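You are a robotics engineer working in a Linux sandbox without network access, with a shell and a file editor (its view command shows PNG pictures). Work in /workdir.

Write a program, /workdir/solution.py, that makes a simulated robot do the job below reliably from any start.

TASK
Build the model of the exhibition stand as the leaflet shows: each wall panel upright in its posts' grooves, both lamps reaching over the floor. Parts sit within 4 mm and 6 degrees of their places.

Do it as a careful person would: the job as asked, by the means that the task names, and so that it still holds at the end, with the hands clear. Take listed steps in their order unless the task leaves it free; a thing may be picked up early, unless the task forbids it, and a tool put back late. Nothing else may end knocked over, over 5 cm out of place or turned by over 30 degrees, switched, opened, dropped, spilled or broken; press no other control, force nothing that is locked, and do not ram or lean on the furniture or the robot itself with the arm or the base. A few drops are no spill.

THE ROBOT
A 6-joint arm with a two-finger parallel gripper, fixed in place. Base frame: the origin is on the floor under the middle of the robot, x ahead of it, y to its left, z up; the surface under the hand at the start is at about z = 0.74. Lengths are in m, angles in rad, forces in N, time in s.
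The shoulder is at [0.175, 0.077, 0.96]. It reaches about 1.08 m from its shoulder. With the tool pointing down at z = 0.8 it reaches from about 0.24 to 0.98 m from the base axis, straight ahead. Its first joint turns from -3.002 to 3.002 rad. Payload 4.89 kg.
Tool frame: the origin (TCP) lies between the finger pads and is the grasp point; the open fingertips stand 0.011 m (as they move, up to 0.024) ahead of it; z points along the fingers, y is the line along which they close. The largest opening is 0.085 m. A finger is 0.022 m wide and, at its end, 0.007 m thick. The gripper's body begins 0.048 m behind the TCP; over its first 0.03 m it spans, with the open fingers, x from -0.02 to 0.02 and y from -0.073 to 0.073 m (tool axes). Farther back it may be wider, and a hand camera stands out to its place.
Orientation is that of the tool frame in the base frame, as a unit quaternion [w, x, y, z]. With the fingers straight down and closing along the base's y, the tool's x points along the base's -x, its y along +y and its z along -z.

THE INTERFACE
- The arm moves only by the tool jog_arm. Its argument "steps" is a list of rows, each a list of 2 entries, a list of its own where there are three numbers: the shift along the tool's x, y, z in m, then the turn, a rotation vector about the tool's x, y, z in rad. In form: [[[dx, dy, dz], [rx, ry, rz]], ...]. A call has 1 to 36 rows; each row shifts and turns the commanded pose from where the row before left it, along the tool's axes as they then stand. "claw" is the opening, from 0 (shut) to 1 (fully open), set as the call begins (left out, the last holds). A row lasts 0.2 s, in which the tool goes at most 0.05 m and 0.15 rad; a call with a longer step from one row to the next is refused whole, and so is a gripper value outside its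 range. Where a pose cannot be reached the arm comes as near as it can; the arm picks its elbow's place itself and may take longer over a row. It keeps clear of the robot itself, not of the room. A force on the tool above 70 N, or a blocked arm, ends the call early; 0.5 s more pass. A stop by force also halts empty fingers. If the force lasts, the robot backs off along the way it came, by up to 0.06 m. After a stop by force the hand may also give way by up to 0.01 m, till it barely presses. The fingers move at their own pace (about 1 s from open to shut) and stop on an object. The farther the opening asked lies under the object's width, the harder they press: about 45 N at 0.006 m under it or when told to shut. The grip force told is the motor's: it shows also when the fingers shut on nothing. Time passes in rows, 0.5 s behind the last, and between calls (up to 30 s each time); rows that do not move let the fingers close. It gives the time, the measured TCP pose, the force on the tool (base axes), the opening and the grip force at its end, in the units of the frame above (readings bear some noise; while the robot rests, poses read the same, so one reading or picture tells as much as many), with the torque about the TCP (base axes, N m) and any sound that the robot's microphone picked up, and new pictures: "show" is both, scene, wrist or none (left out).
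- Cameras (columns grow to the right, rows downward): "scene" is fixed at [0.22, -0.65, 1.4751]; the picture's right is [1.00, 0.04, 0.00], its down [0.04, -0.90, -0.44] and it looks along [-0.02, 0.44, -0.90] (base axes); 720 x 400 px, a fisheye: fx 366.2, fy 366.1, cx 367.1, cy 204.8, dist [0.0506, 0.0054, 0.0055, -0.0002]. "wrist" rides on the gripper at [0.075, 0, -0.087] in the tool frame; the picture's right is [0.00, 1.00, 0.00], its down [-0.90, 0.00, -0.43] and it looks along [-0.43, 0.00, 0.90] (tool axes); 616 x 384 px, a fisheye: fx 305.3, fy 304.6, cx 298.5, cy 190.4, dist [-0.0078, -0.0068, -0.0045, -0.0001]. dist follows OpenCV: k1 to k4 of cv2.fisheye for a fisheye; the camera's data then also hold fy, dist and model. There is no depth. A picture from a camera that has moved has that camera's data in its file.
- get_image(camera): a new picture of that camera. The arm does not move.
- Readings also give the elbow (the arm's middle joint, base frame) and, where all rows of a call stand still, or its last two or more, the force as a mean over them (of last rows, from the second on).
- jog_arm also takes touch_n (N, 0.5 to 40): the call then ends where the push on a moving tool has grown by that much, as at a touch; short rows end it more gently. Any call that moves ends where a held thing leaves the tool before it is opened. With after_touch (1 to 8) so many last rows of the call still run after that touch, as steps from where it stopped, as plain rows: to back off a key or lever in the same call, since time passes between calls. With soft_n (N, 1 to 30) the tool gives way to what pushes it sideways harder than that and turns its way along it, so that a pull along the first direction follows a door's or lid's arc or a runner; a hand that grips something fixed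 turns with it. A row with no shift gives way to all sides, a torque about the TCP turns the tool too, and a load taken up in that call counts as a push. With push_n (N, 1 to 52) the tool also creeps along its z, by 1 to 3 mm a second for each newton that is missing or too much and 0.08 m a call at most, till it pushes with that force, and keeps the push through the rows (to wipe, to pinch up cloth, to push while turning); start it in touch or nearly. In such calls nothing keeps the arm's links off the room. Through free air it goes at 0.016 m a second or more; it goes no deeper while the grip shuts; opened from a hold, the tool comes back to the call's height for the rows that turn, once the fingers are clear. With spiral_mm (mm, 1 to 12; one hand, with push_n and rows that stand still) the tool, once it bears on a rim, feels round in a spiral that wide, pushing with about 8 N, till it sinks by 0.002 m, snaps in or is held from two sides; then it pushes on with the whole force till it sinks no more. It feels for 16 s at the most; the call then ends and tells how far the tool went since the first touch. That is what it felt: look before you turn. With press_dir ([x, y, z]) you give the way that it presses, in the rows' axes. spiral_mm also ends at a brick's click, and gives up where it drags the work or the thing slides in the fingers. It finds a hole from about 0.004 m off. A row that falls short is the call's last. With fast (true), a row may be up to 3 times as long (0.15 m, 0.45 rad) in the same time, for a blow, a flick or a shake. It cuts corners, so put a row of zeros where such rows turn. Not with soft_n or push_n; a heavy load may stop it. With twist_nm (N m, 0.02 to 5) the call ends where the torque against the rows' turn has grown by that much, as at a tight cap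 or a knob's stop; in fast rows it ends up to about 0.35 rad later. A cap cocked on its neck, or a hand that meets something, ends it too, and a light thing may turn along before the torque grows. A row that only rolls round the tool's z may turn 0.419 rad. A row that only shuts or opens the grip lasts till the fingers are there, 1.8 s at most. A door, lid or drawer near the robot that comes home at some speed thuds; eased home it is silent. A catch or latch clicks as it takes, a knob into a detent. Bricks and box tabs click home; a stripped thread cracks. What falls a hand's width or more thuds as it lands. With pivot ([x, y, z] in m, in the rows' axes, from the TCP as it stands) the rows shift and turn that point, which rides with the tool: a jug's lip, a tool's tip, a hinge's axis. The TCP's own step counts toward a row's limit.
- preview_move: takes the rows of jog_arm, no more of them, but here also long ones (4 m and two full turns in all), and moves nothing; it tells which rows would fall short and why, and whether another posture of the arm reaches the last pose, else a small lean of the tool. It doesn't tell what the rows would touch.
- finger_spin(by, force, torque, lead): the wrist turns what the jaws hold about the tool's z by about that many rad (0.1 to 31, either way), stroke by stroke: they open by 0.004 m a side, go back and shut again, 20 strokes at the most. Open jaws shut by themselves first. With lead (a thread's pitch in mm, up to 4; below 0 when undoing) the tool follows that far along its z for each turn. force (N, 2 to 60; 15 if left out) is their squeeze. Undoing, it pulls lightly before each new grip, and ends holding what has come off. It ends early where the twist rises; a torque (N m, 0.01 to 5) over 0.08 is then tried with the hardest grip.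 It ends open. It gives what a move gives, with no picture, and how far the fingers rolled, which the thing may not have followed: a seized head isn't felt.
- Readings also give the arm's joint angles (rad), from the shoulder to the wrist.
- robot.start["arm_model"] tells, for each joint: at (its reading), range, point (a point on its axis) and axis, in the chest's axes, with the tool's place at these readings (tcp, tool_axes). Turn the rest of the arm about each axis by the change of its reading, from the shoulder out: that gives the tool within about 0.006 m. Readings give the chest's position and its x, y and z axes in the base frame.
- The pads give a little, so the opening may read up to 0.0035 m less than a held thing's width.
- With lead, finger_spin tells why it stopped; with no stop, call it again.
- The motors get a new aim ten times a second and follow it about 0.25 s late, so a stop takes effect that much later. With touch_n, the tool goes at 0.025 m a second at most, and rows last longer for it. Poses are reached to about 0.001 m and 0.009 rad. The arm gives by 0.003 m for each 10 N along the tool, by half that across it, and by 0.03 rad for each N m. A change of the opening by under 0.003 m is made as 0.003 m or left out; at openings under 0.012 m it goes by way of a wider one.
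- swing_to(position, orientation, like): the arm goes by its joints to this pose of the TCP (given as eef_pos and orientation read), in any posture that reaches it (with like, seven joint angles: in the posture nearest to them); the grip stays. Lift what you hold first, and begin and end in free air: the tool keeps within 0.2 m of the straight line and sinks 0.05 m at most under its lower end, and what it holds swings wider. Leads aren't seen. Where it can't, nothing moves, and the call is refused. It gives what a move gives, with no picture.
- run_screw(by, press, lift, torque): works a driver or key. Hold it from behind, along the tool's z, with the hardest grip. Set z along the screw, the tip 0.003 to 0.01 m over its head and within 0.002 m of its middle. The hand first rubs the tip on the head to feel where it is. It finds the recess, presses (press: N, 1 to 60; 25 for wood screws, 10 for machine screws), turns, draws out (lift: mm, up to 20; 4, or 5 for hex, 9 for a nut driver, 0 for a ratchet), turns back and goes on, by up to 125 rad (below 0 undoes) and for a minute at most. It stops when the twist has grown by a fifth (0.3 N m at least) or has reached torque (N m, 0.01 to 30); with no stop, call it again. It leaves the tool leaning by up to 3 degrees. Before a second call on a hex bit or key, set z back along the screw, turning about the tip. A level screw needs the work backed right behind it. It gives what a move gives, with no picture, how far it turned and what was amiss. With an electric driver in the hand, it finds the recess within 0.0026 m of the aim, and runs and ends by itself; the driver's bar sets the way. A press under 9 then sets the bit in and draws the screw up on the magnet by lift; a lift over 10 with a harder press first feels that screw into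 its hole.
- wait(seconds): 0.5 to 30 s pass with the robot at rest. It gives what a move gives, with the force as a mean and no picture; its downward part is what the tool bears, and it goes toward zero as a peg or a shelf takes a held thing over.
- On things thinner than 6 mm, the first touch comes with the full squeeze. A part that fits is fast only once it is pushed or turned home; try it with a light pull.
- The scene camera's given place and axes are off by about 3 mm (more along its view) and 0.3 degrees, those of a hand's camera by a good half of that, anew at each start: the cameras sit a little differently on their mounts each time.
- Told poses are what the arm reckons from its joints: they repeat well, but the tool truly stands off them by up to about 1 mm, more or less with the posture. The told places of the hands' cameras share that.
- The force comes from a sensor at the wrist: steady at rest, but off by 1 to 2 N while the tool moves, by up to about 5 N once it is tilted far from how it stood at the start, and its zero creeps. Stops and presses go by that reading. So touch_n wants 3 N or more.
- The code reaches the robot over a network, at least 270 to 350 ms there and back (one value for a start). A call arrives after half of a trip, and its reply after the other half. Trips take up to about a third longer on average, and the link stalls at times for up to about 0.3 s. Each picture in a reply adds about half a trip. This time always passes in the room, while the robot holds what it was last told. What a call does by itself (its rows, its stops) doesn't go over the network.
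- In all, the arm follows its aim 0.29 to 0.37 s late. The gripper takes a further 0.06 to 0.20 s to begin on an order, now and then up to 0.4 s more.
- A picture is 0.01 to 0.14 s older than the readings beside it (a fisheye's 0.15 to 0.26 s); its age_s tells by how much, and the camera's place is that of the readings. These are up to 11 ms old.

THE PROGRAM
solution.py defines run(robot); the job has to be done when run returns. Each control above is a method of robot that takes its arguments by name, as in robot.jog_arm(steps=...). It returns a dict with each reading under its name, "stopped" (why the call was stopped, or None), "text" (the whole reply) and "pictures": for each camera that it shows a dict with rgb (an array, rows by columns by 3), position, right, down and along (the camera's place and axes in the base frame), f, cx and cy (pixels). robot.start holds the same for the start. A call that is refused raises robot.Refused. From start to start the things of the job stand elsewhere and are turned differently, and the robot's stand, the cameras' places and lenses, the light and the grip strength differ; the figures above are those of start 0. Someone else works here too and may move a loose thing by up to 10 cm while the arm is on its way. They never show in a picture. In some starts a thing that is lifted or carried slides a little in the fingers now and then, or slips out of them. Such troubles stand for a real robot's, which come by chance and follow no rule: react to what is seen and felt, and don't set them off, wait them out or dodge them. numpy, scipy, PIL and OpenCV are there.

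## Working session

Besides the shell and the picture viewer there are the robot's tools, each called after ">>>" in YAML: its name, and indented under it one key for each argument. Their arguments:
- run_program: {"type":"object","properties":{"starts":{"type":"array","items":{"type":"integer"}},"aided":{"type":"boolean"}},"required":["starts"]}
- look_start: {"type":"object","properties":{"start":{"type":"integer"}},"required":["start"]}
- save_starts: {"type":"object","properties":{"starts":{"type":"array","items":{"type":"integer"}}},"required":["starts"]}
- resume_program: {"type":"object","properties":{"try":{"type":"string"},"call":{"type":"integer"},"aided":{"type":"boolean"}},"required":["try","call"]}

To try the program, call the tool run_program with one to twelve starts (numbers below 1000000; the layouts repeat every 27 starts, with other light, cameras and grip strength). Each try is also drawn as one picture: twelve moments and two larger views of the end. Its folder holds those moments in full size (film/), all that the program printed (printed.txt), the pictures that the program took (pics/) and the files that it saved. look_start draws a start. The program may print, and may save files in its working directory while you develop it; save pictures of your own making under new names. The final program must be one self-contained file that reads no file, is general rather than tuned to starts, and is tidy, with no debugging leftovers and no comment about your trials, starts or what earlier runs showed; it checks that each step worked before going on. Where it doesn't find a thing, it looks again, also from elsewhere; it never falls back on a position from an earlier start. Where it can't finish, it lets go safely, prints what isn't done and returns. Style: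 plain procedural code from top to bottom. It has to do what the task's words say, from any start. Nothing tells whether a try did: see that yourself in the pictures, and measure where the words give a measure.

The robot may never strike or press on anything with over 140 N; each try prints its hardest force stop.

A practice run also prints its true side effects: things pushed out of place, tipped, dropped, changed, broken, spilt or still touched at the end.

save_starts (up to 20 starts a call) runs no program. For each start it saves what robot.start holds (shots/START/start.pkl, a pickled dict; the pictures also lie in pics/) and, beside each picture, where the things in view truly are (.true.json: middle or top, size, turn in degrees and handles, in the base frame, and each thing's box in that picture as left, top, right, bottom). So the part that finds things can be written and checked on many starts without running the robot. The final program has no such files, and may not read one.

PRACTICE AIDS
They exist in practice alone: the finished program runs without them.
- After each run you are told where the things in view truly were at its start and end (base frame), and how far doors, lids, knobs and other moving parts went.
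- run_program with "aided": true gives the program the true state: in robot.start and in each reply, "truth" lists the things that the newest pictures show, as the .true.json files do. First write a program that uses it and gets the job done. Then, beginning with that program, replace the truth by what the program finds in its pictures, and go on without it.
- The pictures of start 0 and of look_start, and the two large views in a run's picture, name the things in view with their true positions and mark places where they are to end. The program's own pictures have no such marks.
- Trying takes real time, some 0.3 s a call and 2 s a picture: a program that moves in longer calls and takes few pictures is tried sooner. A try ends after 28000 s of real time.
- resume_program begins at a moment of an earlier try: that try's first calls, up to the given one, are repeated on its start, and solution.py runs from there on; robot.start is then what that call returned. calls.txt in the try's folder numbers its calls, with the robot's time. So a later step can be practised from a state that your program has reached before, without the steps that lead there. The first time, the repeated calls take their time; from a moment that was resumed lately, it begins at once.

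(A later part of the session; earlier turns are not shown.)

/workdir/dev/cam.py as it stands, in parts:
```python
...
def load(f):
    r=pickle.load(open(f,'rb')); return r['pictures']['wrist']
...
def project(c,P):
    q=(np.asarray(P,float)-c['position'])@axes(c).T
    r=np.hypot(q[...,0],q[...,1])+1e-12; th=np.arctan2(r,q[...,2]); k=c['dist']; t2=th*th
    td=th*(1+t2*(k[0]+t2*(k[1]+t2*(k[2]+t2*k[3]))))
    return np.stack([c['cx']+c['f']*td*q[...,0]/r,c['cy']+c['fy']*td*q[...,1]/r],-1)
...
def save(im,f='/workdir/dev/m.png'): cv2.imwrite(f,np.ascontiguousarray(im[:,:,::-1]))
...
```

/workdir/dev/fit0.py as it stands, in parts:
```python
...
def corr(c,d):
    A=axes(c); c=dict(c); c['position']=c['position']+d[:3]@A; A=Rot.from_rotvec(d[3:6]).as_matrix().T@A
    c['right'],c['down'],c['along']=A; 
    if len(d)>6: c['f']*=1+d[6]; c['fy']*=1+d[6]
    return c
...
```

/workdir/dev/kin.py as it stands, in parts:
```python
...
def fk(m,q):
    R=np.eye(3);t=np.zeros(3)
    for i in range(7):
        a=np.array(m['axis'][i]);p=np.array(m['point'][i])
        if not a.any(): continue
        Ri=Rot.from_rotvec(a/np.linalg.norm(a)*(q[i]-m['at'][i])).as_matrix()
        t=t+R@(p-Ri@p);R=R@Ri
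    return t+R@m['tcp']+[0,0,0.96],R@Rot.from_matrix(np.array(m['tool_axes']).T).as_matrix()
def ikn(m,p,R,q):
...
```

View /workdir/dev/m.png

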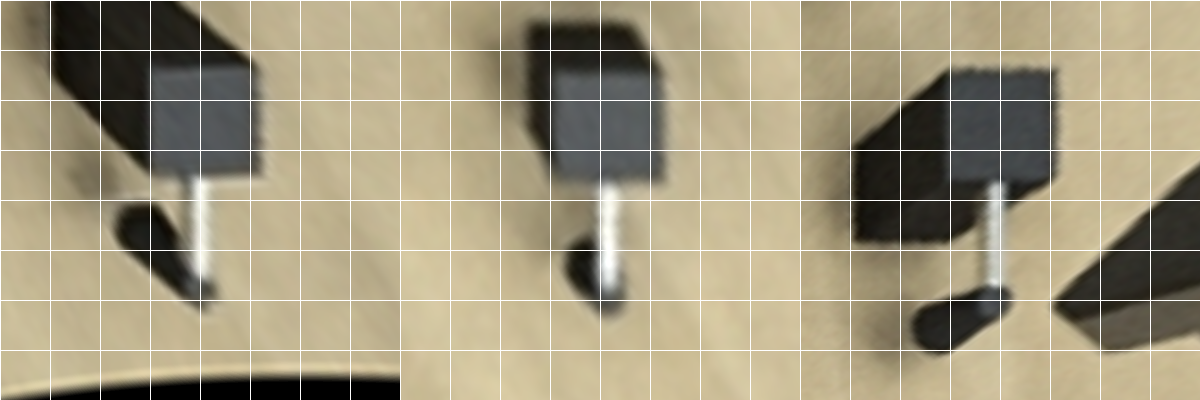

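>>> run_program:
  starts: [0]

```text
start 0: the program ran to its end; ended at 323 s after 200 calls; force stops 0; side effects: none; picture: runs/010_start0/film.png
truly, at the start (base frame, m): model floor middle [0.42, -0.409, 0.754], turned -149.0 degrees; grooved post middle [0.237, -0.562, 0.821], turned -135.0 degrees; grooved post middle [0.202, -0.597, 0.821], turned -135.0 degrees; grooved post middle [0.272, -0.597, 0.821], turned -135.0 degrees; grooved post middle [0.237, -0.633, 0.821], turned -135.0 degrees; grooved post middle [0.308, -0.633, 0.821], turned -135.0 degrees; grooved post middle [0.272, -0.668, 0.821], turned -135.0 degrees; white wall panel middle [0.553, -0.1, 0.804], turned -135.0 degrees; orange wall panel middle [0.595, -0.143, 0.804], turned -135.0 degrees; teal wall panel middle [0.638, -0.185, 0.804], turned -135.0 degrees; purple wall panel middle [0.678, -0.225, 0.804], turned -135.0 degrees; model counter middle [0.052, -0.652, 0.766], turned 25.0 degrees; model plinth middle [0.391, -0.717, 0.765], turned 29.0 degrees; model tower middle [0.181, -0.492, 0.778], turned 121.0 degrees; model table middle [0.216, -0.75, 0.769], turned 48.0 degrees; fascia beam middle [0.231, -0.306, 0.751], turned -131.0 degrees
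truly, at the end (base frame, m): model floor middle [0.42, -0.409, 0.754], turned -149.0 degrees; grooved post middle [0.508, -0.463, 0.823], turned -149.0 degrees; grooved post middle [0.456, -0.579, 0.765], turned -156.0 degrees; grooved post middle [0.49, -0.259, 0.823], turned -149.0 degrees; grooved post middle [0.254, -0.402, 0.823], turned -149.0 degrees; grooved post middle [0.308, -0.633, 0.821], turned -135.0 degrees; grooved post middle [0.272, -0.668, 0.821], turned -135.0 degrees; white wall panel middle [0.469, -0.502, 0.839], turned -134.0 degrees; orange wall panel middle [0.595, -0.143, 0.804], turned -135.0 degrees; teal wall panel middle [0.638, -0.185, 0.804], turned -135.0 degrees; purple wall panel middle [0.678, -0.225, 0.804], turned -135.0 degrees; model counter middle [0.052, -0.652, 0.766], turned 25.0 degrees; model plinth middle [0.391, -0.717, 0.765], turned 29.0 degrees; model tower middle [0.366, -0.483, 0.8], turned 122.0 degrees; model table middle [0.441, -0.355, 0.791], turned 70.0 degrees; fascia beam middle [0.372, -0.33, 0.9], turned -149.0 degrees
 asked; the commanded pos 139.9 None []
    [-0.1 -0.6  0.6]
post1 spiral [0.4237, -0.514, 0.904] [7.2, -0.3, 7.1] [0.04, -0.76, 0.03] 0.016 45.0  157.5 [-0.0048, -0.0018, -0.0006] []
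    [ 5.3 -1.5  0. ]
post1 home [0.4237, -0.5138, 0.9041] [1.4, 0.7, 1.0] [0.03, -0.05, 0.0] 0.016 45.0 stopped in row 3: the force on the tool changed by as much as was asked; the commanded pos 158.9 None []
    [ 5.2 -1.7  0.1]
post2 grip [0.2731, -0.5988, 0.8802] [0.5, -0.2, -0.1] [-0.02, 0.08, 0.02] 0.016 45.0  175.2 None []
post2 touch [0.4908, -0.2597, 0.9005] [1.3, 0.2, -0.5] [0.07, -0.09, 0.03] 0.016 44.7  185.8 None []
    [-0.  -0.2 -3.5]
post2 home [0.4914, -0.2596, 0.8821] [0.5, 0.0, 1.1] [0.04, 0.01, 0.01] 0.016 44.4 stopped in row 6: the force on the tool changed by as much as was asked; the commanded pos 188.3 None []
    [ -0.6   0.1 -21.9]
post3 grip [0.238, -0.6341, 0.8798] [0.4, 0.2, -0.3] [-0.01, 0.05, 0.01] 0.016 44.6  205.7 None []
post3 touch [0.2549, -0.4035, 0.8999] [1.9, 0.1, -0.2] [0.05, -0.15, 0.0] 0.016 44.4  216.8 None []
    [ 0.3  0.5 -4.1]
post3 home [0.2549, -0.4037, 0.8818] [1.0, -0.5, 0.6] [0.08, 0.08, 0.01] 0.016 45.0 stopped in row 6: the force on the tool changed by as much as was asked; the commanded pos 219.3 None []
    [  0.4   0.6 -22.2]
panel grip [0.552, -0.0997, 0.8562] [-0.6, 1.0, -0.1] [0.12, 0.16, 0.01] 0.0028 39.5  236.9 None []
panel touch [0.4683, -0.4902, 1.008] [0.5, 0.0, -0.4] [0.02, 0.08, 0.02] 0.0028 39.6  248.3 None []
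    [-0.2 -0.2 -4. ]
panel home [0.4683, -0.4906, 0.899] [0.0, 1.1, 1.0] [0.08, 0.23, 0.07] 0.0028 38.9 stopped in row 6: the force on the tool changed by as much as was asked; the commanded pos 254.1 None []
    [-0.00e+00  1.00e-01 -1.13e+02]
lamp grip [0.0405, -0.7745, 0.7682] [0.9, 0.6, 0.3] [-0.1, 0.11, 0.02] 0.0224 44.9  273.3 None []
lamp touch [0.4289, -0.514, 0.924] [0.6, 0.2, -0.5] [-0.02, 0.08, 0.02] 0.0224 44.7  286.7 None []
    [-0.2 -0.3 -4. ]
lamp home [0.4287, -0.5139, 0.9122] [0.3, -0.1, -0.2] [0.03, 0.05, 0.0] 0.0224 44.7  288.9 None []
    [ -0.1  -0.5 -15.8]
beam grip [0.2325, -0.3072, 0.7676] [0.6, 0.0, -0.1] [0.01, 0.09, -0.01] 0.0099 44.4  305.9 None []
beam touch [0.3731, -0.3332, 0.9236] [1.0, -0.3, -0.2] [0.08, 0.13, 0.02] 0.0099 44.8  316.1 None []
    [-0.2  0.1 -4.4]
beam home [0.3732, -0.333, 0.917] [1.0, 0.4, 0.5] [0.02, 0.17, 0.03] 0.0099 44.9 stopped in row 6: the force on the tool changed by as much as was asked; the commanded pos 318.4 None []
    [ -0.4   0.  -11. ]
```

```bash
cd /workdir; head -26 runs/010_start0/printed.txt | cut -c1-190; cd dev; python3 -c "
from cam import *
n=['tower3','table3','post12','post13','post14','post15','panel1','panel3','panel5','lamp2','lamp3','beam3']
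ims=[load(f'../runs/010_start0/{k}.pkl')['rgb'][::-1,::-1] for k in n]
save(np.vstack([np.hstack([im[:,98:538] for im in ims[i:i+4]]) for i in (0,4,8)]))
"
```

```text
tower grip [0.1821, -0.4937, 0.8105] [-0.2, 0.3, 0.6] [-0.07, -0.01, 0.01] 0.028 44.6  12.1 None []
tower touch [0.366, -0.484, 0.8373] [1.2, 0.0, -0.7] [0.07, 0.0, -0.03] 0.028 44.8 stopped in row 3: the force on the tool changed by as much as was asked; the commanded pos 22.9 None []
    [-1.5 -0.1 -0.7]
tower spiral [0.3651, -0.483, 0.8331] [9.9, -0.6, 6.3] [0.02, -0.37, -1.04] 0.028 44.7  40.9 [-0.0011, 0.0015, 0.0005] []
    [-1.2 -1.4 -4.9]
tower home [0.365, -0.4833, 0.8331] [0.7, 0.5, 0.8] [-0.01, -0.01, -0.06] 0.028 44.6 stopped in row 5: the force on the tool changed by as much as was asked; the commanded pos 42.7 None []
    [-1.  -1.2 -4.9]
table grip [0.2168, -0.7513, 0.7996] [0.5, 0.5, 1.0] [-0.07, 0.03, 0.01] 0.0336 44.3  59.5 None []
table touch [0.4418, -0.359, 0.8274] [0.4, 0.4, 0.3] [-0.03, 0.01, 0.01] 0.0336 45.4 stopped in row 3: the force on the tool changed by as much as was asked; the commanded pos 71.7 None []
    [ 0.4  0.8 -0.6]
table spiral [0.4414, -0.3554, 0.8215] [0.4, -0.1, 0.8] [0.03, 0.06, 0.01] 0.0336 44.9 stopped in row 3: it sank and bears again, or is held from two sides; the commanded pose i 78.8 [-0.000
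    [-1.1 -2.4 -6.5]
table home [0.4414, -0.3556, 0.8215] [0.5, -0.1, 0.2] [0.02, 0.03, 0.0] 0.0336 44.8 stopped in row 6: the force on the tool changed by as much as was asked; the commanded pos 80.8 None []
    [-1.  -2.3 -6.5]
post0 grip [0.2374, -0.563, 0.8798] [0.1, -0.4, -0.2] [0.02, 0.04, 0.0] 0.016 45.0  97.9 None []
post0 touch [0.5079, -0.465, 0.9001] [0.4, 0.0, -0.7] [-0.02, 0.05, 0.02] 0.016 44.6  109.2 None []
    [-0.1  0.2 -3.9]
post0 home [0.5078, -0.4646, 0.8817] [0.8, -0.4, 0.7] [-0.1, 0.12, 0.04] 0.016 45.1 stopped in row 6: the force on the tool changed by as much as was asked; the commanded pos 111.7 None []
    [ -0.3  -0.1 -22.3]
post1 grip [0.2033, -0.5994, 0.8805] [0.3, 0.4, 0.7] [-0.05, 0.04, 0.01] 0.016 44.7  129.7 None []
post1 touch [0.4287, -0.512, 0.9046] [0.6, -0.1, 0.4] [0.02, 0.09, 0.0] 0.016 45.4 stopped in row 3: the force on the tool changed by as much as was asked; the commanded pos 139.9 None []
    [-0.1 -0.6  0.6]
post1 spiral [0.4237, -0.514, 0.904] [7.2, -0.3, 7.1] [0.04, -0.76, 0.03] 0.016 45.0  157.5 [-0.0048, -0.0018, -0.0006] []
    [ 5.3 -1.5  0. ]
post1 home [0.4237, -0.5138, 0.9041] [1.4, 0.7, 1.0] [0.03, -0.05, 0.0] 0.016 45.0 stopped in row 3: the force on the tool changed by as much as was asked; the commanded pos 158.9 None []
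    [ 5.2 -1.7  0.1]
```

View /workdir/dev/m.png

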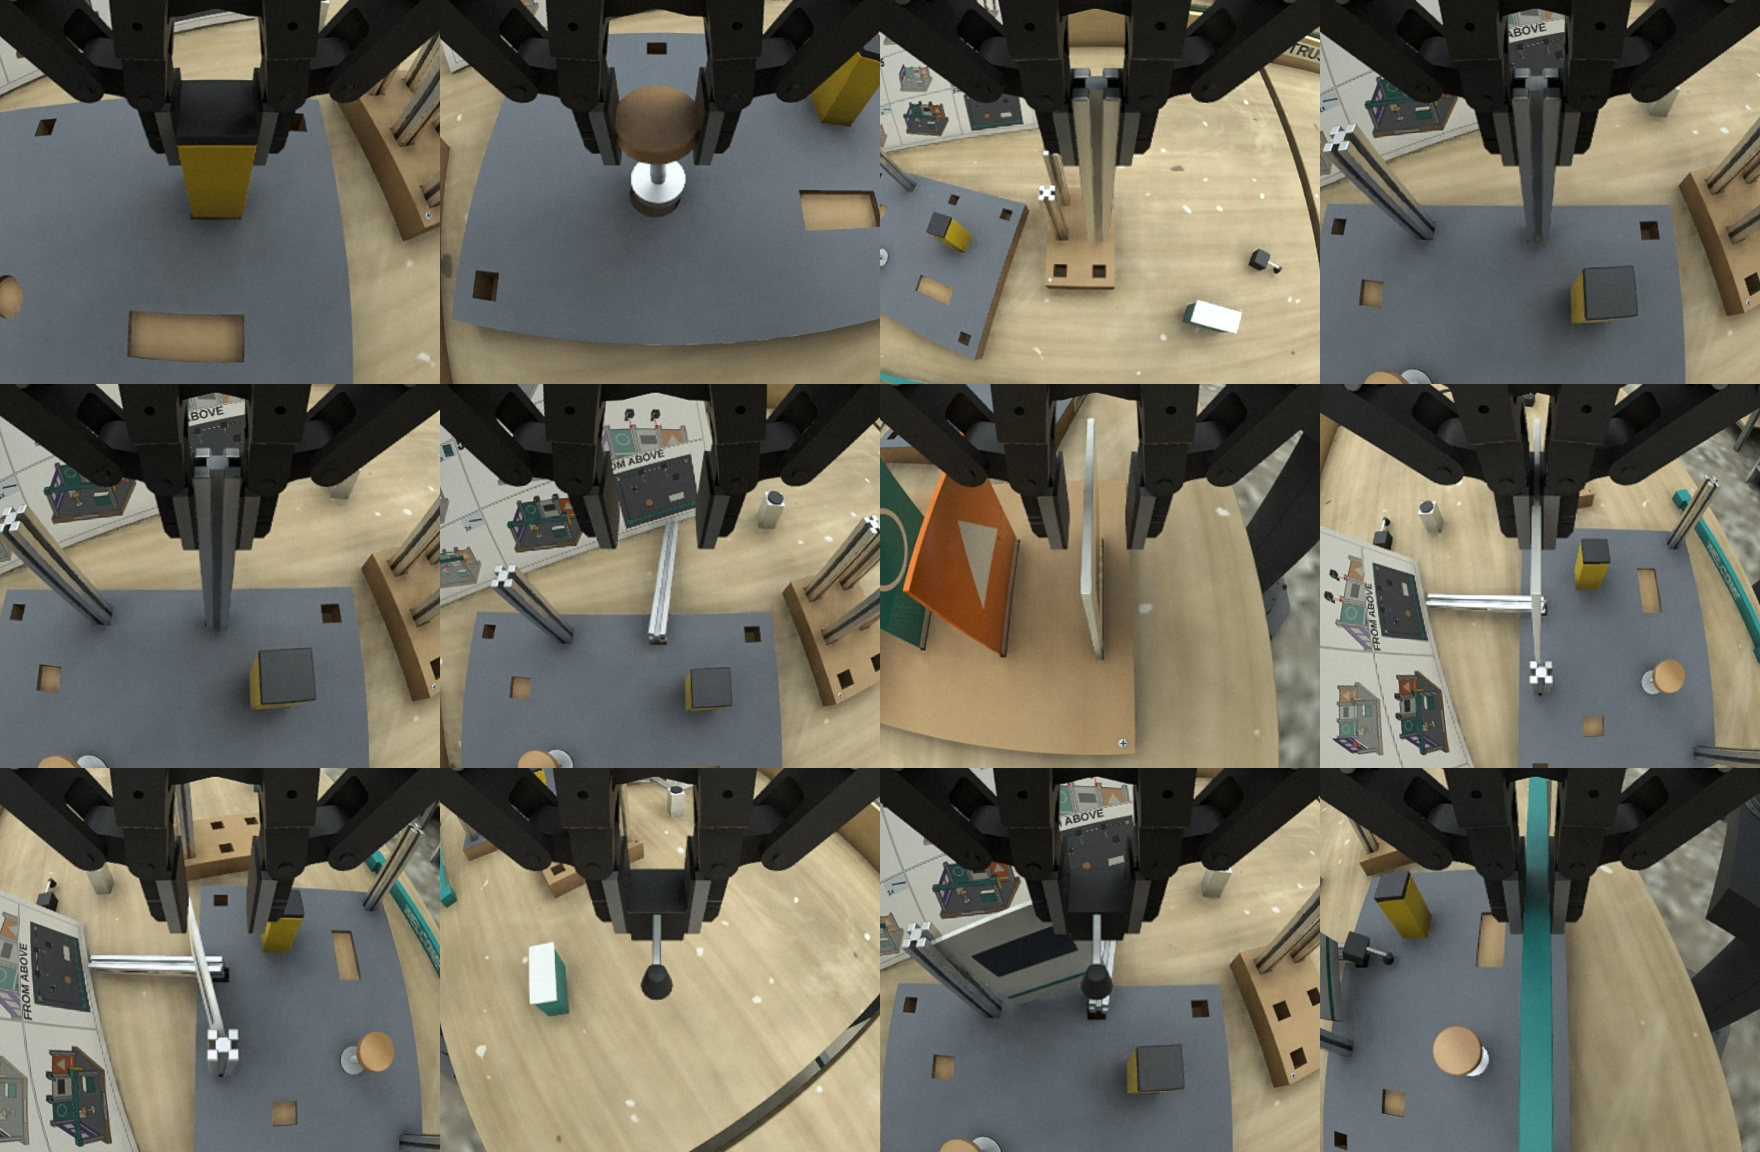

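```bash
cd /workdir
mkdir -p dev/src; cat > dev/src/10_geometry.py <<'EOF'
"""Builds the model of the exhibition stand in the order of its leaflet.

Every part is found in pictures of the wrist camera by fitting its shape to the
edges and colours there.  Grasps and ways are planned on a model of the arm.
A held part is measured again over its place, felt into it, let go only once it
is seated, and then looked at.  Lengths are in metres unless a name says mm.
"""
import itertools

import cv2
import numpy as np
from scipy.spatial import ConvexHull
from scipy.spatial.transform import Rotation

MM = 0.001
DEG = np.pi / 180
X, Y, Z = np.eye(3)


# ---------------------------------------------------------------- poses

def unit(v):
    return np.asarray(v, float) / np.linalg.norm(v, axis=-1, keepdims=True)


def pose(place=(0, 0, 0), axes=np.eye(3)):
    T = np.eye(4)
    T[:3, :3], T[:3, 3] = axes, place
    return T


def turn(vector):
    return pose(axes=cv2.Rodrigues(np.array(vector, float))[0])


def turn_vector(T):
    return Rotation.from_matrix(T[:3, :3]).as_rotvec()


def inverse(T):
    return pose(-T[:3, :3].T @ T[:3, 3], T[:3, :3].T)


def carry(T, points):
    return np.asarray(points) @ T[:3, :3].T + T[:3, 3]


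def moved(T, shift):
    return pose(shift) @ T


def turned_about(point, vector):
    return pose(point) @ turn(vector) @ pose(-np.asarray(point, float))


def flat_pose(x, y, z, yaw):
    return pose((x, y, z)) @ turn(Z * yaw)


def yaw_of(T):
    return np.arctan2(T[1, 0], T[0, 0])


def between(A, B, share):
    axes = A[:3, :3] @ turn(share * turn_vector(inverse(A) @ B))[:3, :3]
    return pose(A[:3, 3] + share * (B[:3, 3] - A[:3, 3]), axes)


def apart(A, B):
    """Distance and angle between two poses."""
    return np.linalg.norm(A[:3, 3] - B[:3, 3]), np.linalg.norm(turn_vector(inverse(A) @ B))


# ---------------------------------------------------------------- shapes

def solid(corners_mm, colour):
    """A convex solid: its corners, the planes of its faces and its edges."""
    corners = np.array(corners_mm, float) * MM
    hull = ConvexHull(corners)
    planes, face = np.unique(hull.equations.round(6) + 0.0, axis=0, return_inverse=True)
    edges = []
    for a, (triangle, others) in enumerate(zip(hull.simplices, hull.neighbors)):
        for k, b in enumerate(others):
            if face[a] < face[b]:
                edges.append((*np.delete(triangle, k), face[a], face[b]))
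    return {"corners": corners, "planes": planes, "edges": edges, "colour": colour,
            "triangles": list(zip(hull.simplices, face))}


def box(xs, ys, zs, colour=None):
    return solid(list(itertools.product(xs, ys, zs)), colour)


def block(width, depth, zs, colour=None, at=(0, 0)):
    return box((at[0] - width / 2, at[0] + width / 2), (at[1] - depth / 2, at[1] + depth / 2), zs, colour)


def ring(diameter, z, at=(0, 0), count=20):
    angles = np.arange(count) * 2 * np.pi / count
    return [(at[0] + diameter / 2 * np.cos(a), at[1] + diameter / 2 * np.sin(a), z) for a in angles]


def disc(diameter, zs, colour, at=(0, 0)):
    return solid(ring(diameter, zs[0], at) + ring(diameter, zs[1], at), colour)


def shape(solids, spacing=2.0 * MM):
    """Solids with points along their edges and on their faces, to compare with pictures."""
    edge_rows, face_rows, colours = [], [], []
    chance = np.random.default_rng(0)
    for body in solids:
        corners, planes = body["corners"], body["planes"]
        for i, j, a, b in body["edges"]:
            length = np.linalg.norm(corners[j] - corners[i])
            count = int(np.clip(length / spacing, 2, 14 + length / (6 * spacing)))
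            for share in (np.arange(count) + 1) / (count + 1):
                edge_rows.append([corners[i] + share * (corners[j] - corners[i]),
                                  (corners[j] - corners[i]) / length, planes[a, :3], planes[b, :3]])
        for triangle, face in body["triangles"]:
            a, b, c = corners[triangle]
            area = np.linalg.norm(np.cross(b - a, c - a)) / 2
            for mix in chance.dirichlet((1.5, 1.5, 1.5), chance.poisson(area / (2.5 * spacing) ** 2)):
                face_rows.append([mix @ corners[triangle], planes[face, :3]])
                colours.append(body["colour"])
    corners = np.vstack([body["corners"] for body in solids])
    return {"solids": solids, "edges": np.array(edge_rows), "faces": np.array(face_rows),
            "colours": np.array(colours), "low": corners.min(0), "high": corners.max(0),
            "corners": corners}


def blocked(solids, eye, points):
    """Which points the solids hide from the eye."""
    hidden = np.zeros(len(points), bool)
    for body in solids:
        normals, offsets = body["planes"][:, :3], body["planes"][:, 3] + 0.12 * MM
        here = points @ normals.T + offsets
        slope = (normals @ eye + offsets) - here
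        with np.errstate(divide="ignore", invalid="ignore"):
            share = -here / slope
        enter = np.where(slope < 0, share, 0).max(1)
        leave = np.where(slope > 0, share, 1).min(1)
        hidden |= enter < leave
    return hidden
EOF
cat > dev/src/20_parts.py <<'EOF'


# ---------------------------------------------------------------- the kit
# Shapes are in mm, with the origin in the middle of the underside.

def post_solids():
    levels = ((0, 7.4, 2.5), (4, 7.8, 2.0), (150, 7.8, 2.0), (154, 7.4, 2.5))
    bars = [solid([(sx * x, sy * y, z) for z, outer, inner in levels
                   for x in (inner, outer) for y in (inner, outer)], "metal")
            for sx in (-1, 1) for sy in (-1, 1)]
    return bars + [block(7.2, 7.2, (0, 154), "metal")]


def panel_solids(width, colour):
    return [block(width, 3, (0, 120), colour)]


def lamp_solids():
    return [block(22.5, 22.5, (0, 22), "black"),
            box((-1.6, 1.6), (-35, -11.25), (16.5, 19.5), "metal"),
            solid(ring(11, 2, (0, -35), 12) + ring(6, 17, (0, -35), 12), "black")]


def beam_solids():
    caps = [block(22.5, 22.5, (0, 22), "teal", (x, 0)) for x in (-138, 138)]
    return caps + [block(253.5, 10, (2, 22), "teal")]


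SHAPES = {
    "table": shape([disc(28, (0, 5), "white"), disc(8, (5, 50), "white"), disc(34, (50, 58), "cork")]),
    "tower": shape([block(28, 28, (0, 70), "yellow"), block(28, 28, (70, 76), "black")]),
    "plinth": shape([block(22, 22, (0, 46), "white"), disc(18, (46, 51), "black")]),
    "counter": shape([block(60, 25, (0, 50), "teal"), block(64, 28, (50, 53), "white")]),
    "post": shape(post_solids()),
    "teal panel": shape(panel_solids(83, "teal")),
    "white panel": shape(panel_solids(83, "white")),
    "orange panel": shape(panel_solids(83, "orange")),
    "purple panel": shape(panel_solids(175, "purple")),
    "lamp": shape(lamp_solids(), 1.5 * MM),
    "beam": shape(beam_solids()),
}
EOF
cat > dev/dbg.py <<'EOF'
import numpy as np, cv2, pickle, glob, sys
np.set_printoptions(suppress=True,linewidth=180,precision=4)
for f in sorted(glob.glob('/workdir/dev/src/*.py')): exec(compile(open(f).read(),f,'exec'))
def save(im,f='/workdir/dev/m.png'): cv2.imwrite(f,np.ascontiguousarray(im[:,:,::-1]))
def tile(ims,n):
    h=max(i.shape[0] for i in ims);w=max(i.shape[1] for i in ims)
    ims=[np.pad(i,((0,h-i.shape[0]),(0,w-i.shape[1]),(0,0))) for i in ims]
    while len(ims)%n: ims.append(np.zeros_like(ims[0]))
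    return np.vstack([np.hstack(ims[i:i+n]) for i in range(0,len(ims),n)])
EOF
cd dev; cat > t1.py <<'EOF'
from dbg import *
import cam
from fit0 import corr
x=np.load('cal0.npy')
def L(f): return corr(cam.load(f'../runs/{f}.pkl'),x[4:11])
def over(c,k,T,size=440,zoom=None,at=None):
    s=SHAPES[k]; E=s['edges']; eye=carry(inverse(T),c['position'])
    a=((eye-E[:,0])*E[:,2]).sum(1)>0; b=((eye-E[:,0])*E[:,3]).sum(1)>0
    sm=(E[:,2]*E[:,3]).sum(1)>0.8
    ok=np.where(sm,a^b,a|b)&~blocked(s['solids'],eye,E[:,0])
    p=cam.project(c,carry(T,E[ok,0])); mid=(p.min(0)+p.max(0))/2; z=size/((p.max(0)-p.min(0)).max()+12)
    if at is not None: mid=cam.project(c,carry(T,np.array(at)*MM)); z=zoom
    M=np.array([[-z,0,size/2+z*mid[0]],[0,-z,size/2+z*mid[1]]])
    im=cv2.warpAffine(c['rgb'],M,(size,size),flags=cv2.INTER_CUBIC)
    im=(255*(im/255)**0.7).astype(np.uint8)
    for q in p@M[:,:2].T+M[:,2]: cv2.circle(im,(int(round(q[0])),int(round(q[1]))),1,(255,0,0),-1)
    return im
E=np.array([0.0006,-0.0011,0])
def TT(x,y,z,yaw): return flat_pose(x+E[0],y+E[1],z,yaw*DEG)
if __name__=='__main__':
  ims=[over(L('006_start0/d0'),'table',TT(.216,-.75,.74,48)),over(L('006_start0/t0'),'tower',TT(.181,-.492,.74,121)),
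  over(L('006_start0/n0'),'plinth',TT(.391,-.717,.74,29)),over(L('006_start0/t0'),'counter',TT(.052,-.652,.74,25)),
  over(L('006_start0/n0'),'lamp',TT(.445,-.78,.74,-54)@pose((0,.0148,0))),over(L('010_start0/lamp1'),'lamp',TT(.026,-.777,.74,-76)@pose((0,.0148,0))),
  over(L('006_start0/b2'),'beam',TT(.231,-.306,.74,-131),zoom=4,at=(-120,0,11)),over(L('009_start0/g0'),'post',TT(.237,-.562,.744,-135),zoom=7,at=(0,0,145))]
  save(tile(ims,4))
EOF
python3 t1.py
```

```text
(no output)
```

View /workdir/dev/m.png

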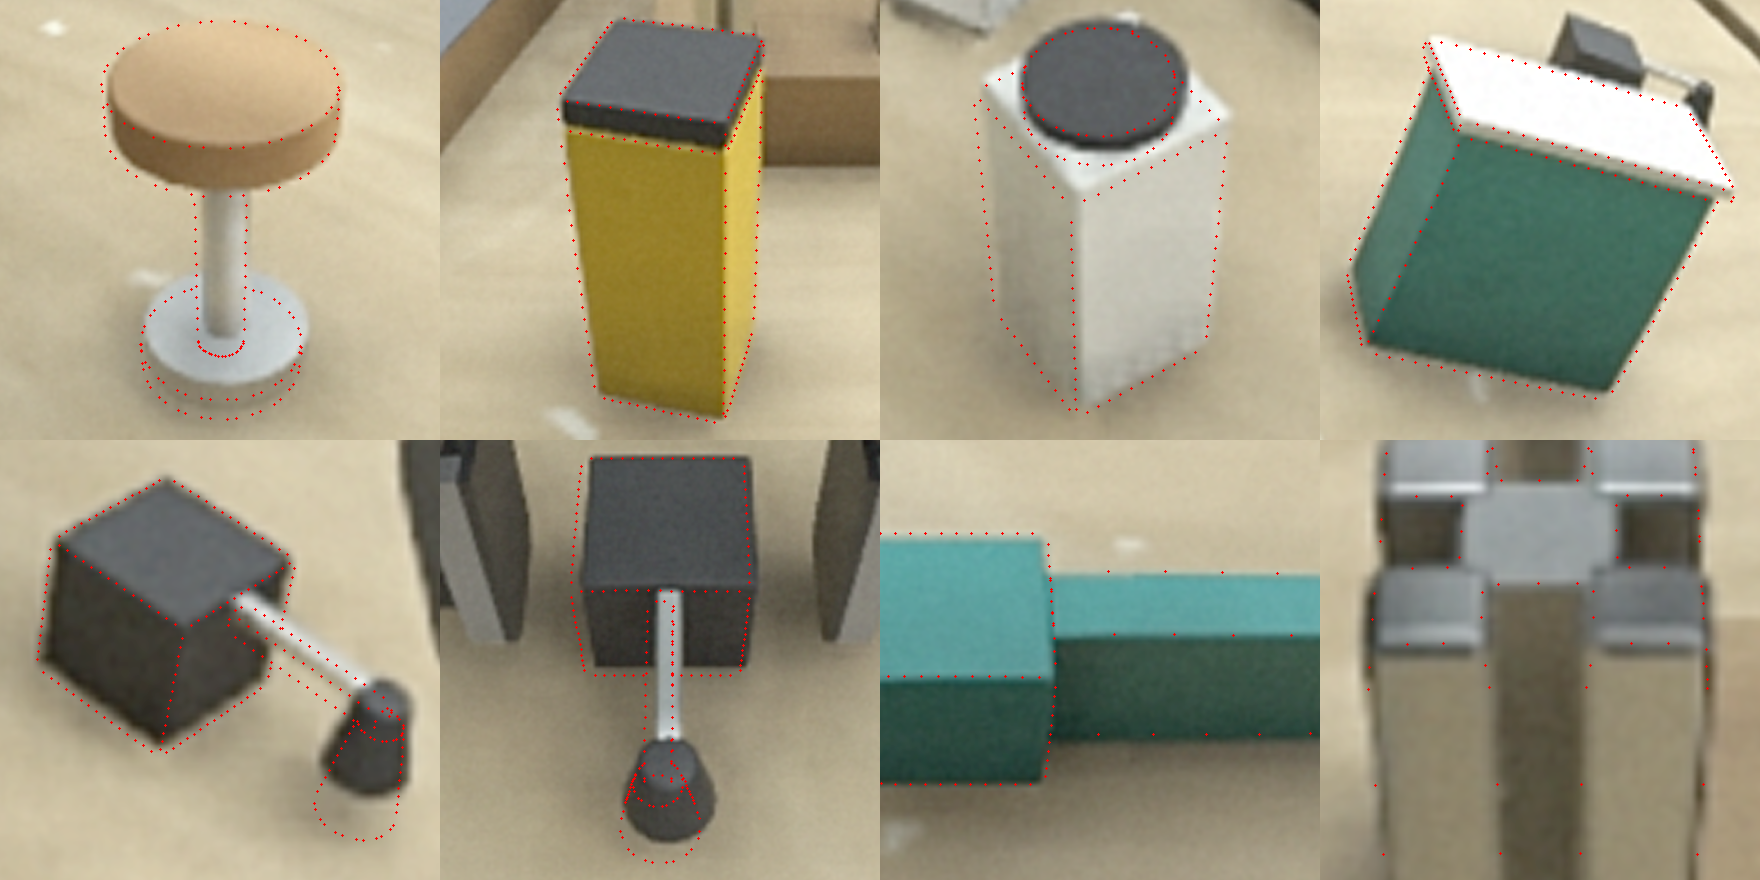

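```bash
cd /workdir/dev; cat > src/50_arm.py <<'EOF'


# ---------------------------------------------------------------- the arm's geometry

CAMERA_PLACE = np.array([0.075, 0.0, -0.087])
CAMERA_AXES = np.array([[0, 1, 0], [-0.9022, 0, -0.4313], [-0.4313, 0, 0.9022]])
FULL_OPENING = 0.085


def arm_sizes(start):
    model = start["arm_model"]
    points = np.array(model["point"])[[0, 1, 3, 4, 5, 6]]
    across = np.array(model["axis"][1])
    flat = points - np.outer((points - points[0]) @ across, across)
    return {"foot": points[0] + np.round(start["chest position"], 3),
            "upper": np.linalg.norm(flat[2] - flat[1]), "fore": np.linalg.norm(flat[3] - flat[2]),
            "side": (points[4] - points[0]) @ across, "wrist": np.linalg.norm(flat[5] - flat[4] + (
                np.array(model["tool_axes"][2]) * ((flat[4] - flat[5]) @ model["tool_axes"][2]))),
            "hand": (np.array(model["tcp"]) - points[4]) @ model["tool_axes"][2],
            "range": np.array(model["range"])[[0, 1, 3, 4, 5, 6]]}


def turns(axis, angles):
    return Rotation.from_rotvec(np.outer(angles, axis)).as_matrix()


def joints_for(arm, tools):
    """Joint angles (elbow up) for tool poses, and how much reach is left; below 0 there is none."""
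    tools = np.reshape(tools, (-1, 4, 4))
    wrist = tools[:, :3, 3] - arm["hand"] * tools[:, :3, 2] - arm["foot"]
    radius = np.maximum(np.hypot(wrist[:, 0], wrist[:, 1]), arm["side"] + MM)
    swing = np.arctan2(wrist[:, 1], wrist[:, 0]) - np.arcsin(arm["side"] / radius)
    axes = turns(Z, -swing) @ tools[:, :3, :3]
    lean = np.arcsin(np.clip(-axes[:, 1, 2], -1, 1))
    pitch = np.arctan2(-axes[:, 0, 2], -axes[:, 2, 2])
    rest = turns(X, lean) @ turns(Y, -pitch) @ axes
    roll = np.arctan2(rest[:, 1, 0], -rest[:, 0, 0])
    out = np.sqrt(radius ** 2 - arm["side"] ** 2) - arm["wrist"] * np.cos(pitch)
    up = wrist[:, 2] + arm["wrist"] * np.sin(pitch)
    span, upper, fore = np.hypot(out, up), arm["upper"], arm["fore"]
    elbow = np.arccos(np.clip((span ** 2 - upper ** 2 - fore ** 2) / (2 * upper * fore), -1, 1))
    shoulder = np.arctan2(out, up) - np.arctan2(fore * np.sin(elbow), upper + fore * np.cos(elbow))
    joints = np.c_[swing, shoulder, elbow, shoulder + elbow - pitch, lean + np.pi / 2, roll]
    inside = ((joints > arm["range"][:, 0] + 0.1) & (joints < arm["range"][:, 1] - 0.1)).all(1)
    usable = inside & (np.abs(lean) < 68 * DEG) & (elbow < 2.6)
    return joints, np.where(usable, upper + fore - span - 3 * MM, -1.0)


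def arm_frames(arm, joints):
    """Poses of the upper arm, the forearm, the wrist and the tool at these joint angles."""
    joints = np.reshape(joints, (-1, 6))
    frames = np.tile(np.eye(4), (4, len(joints), 1, 1))
    plane = turns(Z, joints[:, 0])
    pitches = np.cumsum(joints[:, 1:4] * (1, 1, -1), axis=1)
    for k in range(3):
        frames[k, :, :3, :3] = plane @ turns(Y, pitches[:, k])
    frames[3, :, :3, :3] = (frames[2, :, :3, :3] @ turns(X, np.pi / 2 - joints[:, 4])
                            @ np.diag([-1.0, 1.0, -1.0]) @ turns(Z, joints[:, 5]))
    frames[0, :, :3, 3] = arm["foot"]
    frames[1, :, :3, 3] = frames[0, :, :3, 3] + arm["upper"] * frames[0, :, :3, 2]
    frames[2, :, :3, 3] = frames[1, :, :3, 3] + arm["fore"] * frames[1, :, :3, 2]
    frames[3, :, :3, 3] = (frames[2, :, :3, 3] + frames[2, :, :3, :3] @ (arm["wrist"], arm["side"], 0)
                           + arm["hand"] * frames[3, :, :3, 2])
    return frames


def bounds(low, high, T=np.eye(4)):
    """A box as its middle's pose and its half sizes."""
    low, high = np.asarray(low, float), np.asarray(high, float)
    return T @ pose((low + high) / 2), (high - low) / 2


def fingertip_ahead(opening):
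    """The fingers swing forward as they shut."""
    link = 0.05715
    return 0.011 + 0.93 * (np.sqrt(link ** 2 - (opening / 2 - 0.0049) ** 2) - 0.043)


def hand_boxes(opening):
    """The fingers, their links, the gripper's body and the camera, in the tool frame."""
    half, tip = opening / 2, fingertip_ahead(opening)
    limits = [((-0.040, -0.045, -0.300), (0.040, 0.045, -0.075)),
              ((0.035, -0.023, -0.130), (0.100, 0.023, -0.078)),
              ((-0.020, -0.066 - half / 5, -0.100), (0.020, 0.066 + half / 5, -0.048))]
    for side in (-1, 1):
        for x, width, back, front in ((0.011, 0.008, 0.040, 0.0), (0.012, 0.017, 0.050, 0.019),
                                      (0.0195, 0.034, 0.075, 0.040)):
            ys = sorted((side * half, side * (half + width)))
            limits.append(((-x, ys[0], tip - back), (x, ys[1], tip - front)))
    return [bounds(low, high) for low, high in limits]


LINK_BOXES = [(0, bounds((-0.055, 0.075, -0.06), (0.055, 0.20, 0.485))),
              (1, bounds((-0.045, -0.04, -0.06), (0.045, 0.055, 0.392))),
              (2, bounds((-0.04, -0.06, -0.04), (0.04, 0.175, 0.04))),
              (2, bounds((-0.06, 0.094, -0.04), (0.14, 0.174, 0.04)))]


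def gaps(frames, halves, obstacles):
    """For each of many boxes, a lower bound of its distance from the obstacles, up to 0.05 m."""
    nearest = np.full(len(frames), 0.05)
    others = np.array([T for T, _ in obstacles])
    other_halves = np.array([half for _, half in obstacles])
    local = np.einsum("mji,nmj->nmi", others[:, :3, :3], frames[:, None, :3, 3] - others[None, :, :3, 3])
    rough = np.linalg.norm(np.maximum(np.abs(local) - other_halves, 0), axis=2)
    n, m = np.nonzero(rough - np.linalg.norm(halves, axis=1)[:, None] < 0.05)
    A, B = frames[n, :3, :3].transpose(0, 2, 1), others[m, :3, :3].transpose(0, 2, 1)
    crossed = np.cross(A[:, :, None], B[:, None, :]).reshape(-1, 9, 3)
    lengths = np.linalg.norm(crossed, axis=2, keepdims=True)
    axes = np.concatenate([A, B, np.where(lengths > 1e-3, crossed / (lengths + 1e-12), A[:, :1])], axis=1)
    spread = (np.abs(axes @ A.transpose(0, 2, 1)) @ halves[n, :, None]
              + np.abs(axes @ B.transpose(0, 2, 1)) @ other_halves[m, :, None])
    offset = np.abs(axes @ (frames[n, :3, 3] - others[m, :3, 3])[:, :, None])
    np.minimum.at(nearest, n, (offset - spread).max(axis=(1, 2)))
    return nearest


def clearance(arm, joints, tool_boxes, obstacles):
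    """The room left between the obstacles and the arm with its tool's boxes, at each set of joint angles."""
    frames = arm_frames(arm, joints)
    boxes = LINK_BOXES + [(3, b) for b in tool_boxes]
    placed = np.concatenate([frames[link] @ T for link, (T, _) in boxes])
    halves = np.repeat([half for _, (_, half) in boxes], frames.shape[1], axis=0)
    return gaps(placed, halves, obstacles).reshape(len(boxes), -1).min(0)


def upright_tool(place, heading, tilt=0.0):
    """Fingers down, with the camera looking along the heading; a tilt turns the fingers that way too."""
    return flat_pose(*place, heading) @ turn(Y * (np.pi - tilt))
EOF
cat > t2.py <<'EOF'
from dbg import *
import re
for s in (0,1,10,25):
    st=pickle.load(open(f'../shots/{s}/start.pkl','rb')); arm=arm_sizes(st); print({k:v for k,v in arm.items() if k!='range'})
for l in pickle.load(open('../runs/008_start10/log.pkl','rb'))[::14]:
    T=pose(l[3],l[4]); q,m=joints_for(arm,T); print(q[0]-np.array(l[8])[[0,1,3,4,5,6]],m,apart(arm_frames(arm,q)[3,0],T))
for k in 'p2 p3 q1 n0 f5'.split():
    r=pickle.load(open(f'../runs/006_start0/{k}.pkl','rb')); T=pose(*r['tool']); q,m=joints_for(arm,T); print(q[0],m,apart(arm_frames(arm,q)[3,0],T))
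import cam
from fit0 import corr
x=np.load('cal0.npy'); ims=[]
for f,w in (('006_start0/f0',.085),('010_start0/post01',.034),('010_start0/beam3',.01),('010_start0/panel3',.003)):
    r=pickle.load(open(f'../runs/{f}.pkl','rb')); c=corr(r['pictures']['wrist'],x[4:11]); T=pose(*r['tool'])
    im=(255*(cv2.resize(c['rgb'],None,fx=1.5,fy=1.5)/255)**0.5).astype(np.uint8)
    for k,(B,h) in enumerate(hand_boxes(w)):
        if k<2: continue
        b=box(*[(-a*1e3,a*1e3) for a in h])
        for i,j,_,_ in b['edges']:
            P=carry(T@B,np.linspace(b['corners'][i],b['corners'][j],12)); cv2.polylines(im,[((cam.project(c,P)+.5)*1.5).astype(np.int32)],False,[(255,0,0),(0,255,0),(0,0,255)][k%3])
    ims.append(im[230:])
save(tile(ims,2))
EOF
python3 t2.py
```

```text
{'foot': array([0.06, 0.  , 0.96]), 'upper': np.float64(0.4249658130382864), 'fore': np.float64(0.39201956388527637), 'side': np.float64(0.13397031), 'wrist': np.float64(0.10001260393778778), 'hand': np.float64(0.24211147000000002)}
{'foot': array([0.06, 0.  , 0.96]), 'upper': np.float64(0.42504406706357006), 'fore': np.float64(0.39208433705647716), 'side': np.float64(0.13402943), 'wrist': np.float64(0.099955661779997), 'hand': np.float64(0.24205052999999999)}
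{'foot': array([0.06, 0.  , 0.96]), 'upper': np.float64(0.4250432152212025), 'fore': np.float64(0.3919977521076396), 'side': np.float64(0.13403745), 'wrist': np.float64(0.09996809714523527), 'hand': np.float64(0.24205706999999999)}
{'foot': array([0.06, 0.  , 0.96]), 'upper': np.float64(0.42498669339543), 'fore': np.float64(0.3920262904474435), 'side': np.float64(0.13398443999999998), 'wrist': np.float64(0.10001260942145615), 'hand': np.float64(0.24200596)}
[ 0.0002 -0.0003 -0.0004 -0.0006  0.0015  0.0008] [0.2726] (np.float64(0.0), np.float64(1.0081952965206972e-16))
[ 0.001   0.0003 -0.0001  0.0012  0.0015  0.0015] [0.2757] (np.float64(0.0), np.float64(5.248964813265009e-17))
[ 0.0002 -0.0005  0.0012  0.0006 -0.0016  0.0005] [0.2761] (np.float64(1.7554167342883506e-16), np.float64(6.036139665494214e-17))
[-0.7963  0.0945  2.1274  2.3404  1.2499 -1.2149] [0.4162] (np.float64(2.498001805406602e-16), np.float64(2.4690259867347295e-16))
[-0.6761  0.4732  1.4904  1.8774  1.432  -2.162 ] [0.2131] (np.float64(1.6653345369377348e-16), np.float64(1.8994089053471563e-16))
[-1.8241  0.1526  2.2508  2.6827  1.1284 -0.9772] [0.4608] (np.float64(2.3714374201337736e-16), np.float64(1.43255047366199e-16))
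[-1.4135  0.7786  1.3041  2.1474  1.3259 -1.3248] [0.1643] (np.float64(2.220446049250313e-16), np.float64(1.5778016974045576e-16))
[-1.1695  0.1296  2.7743  3.403   1.503  -0.1195] [-1.] (np.float64(1.9229626863835638e-16), np.float64(1.4397381205719192e-16))
```

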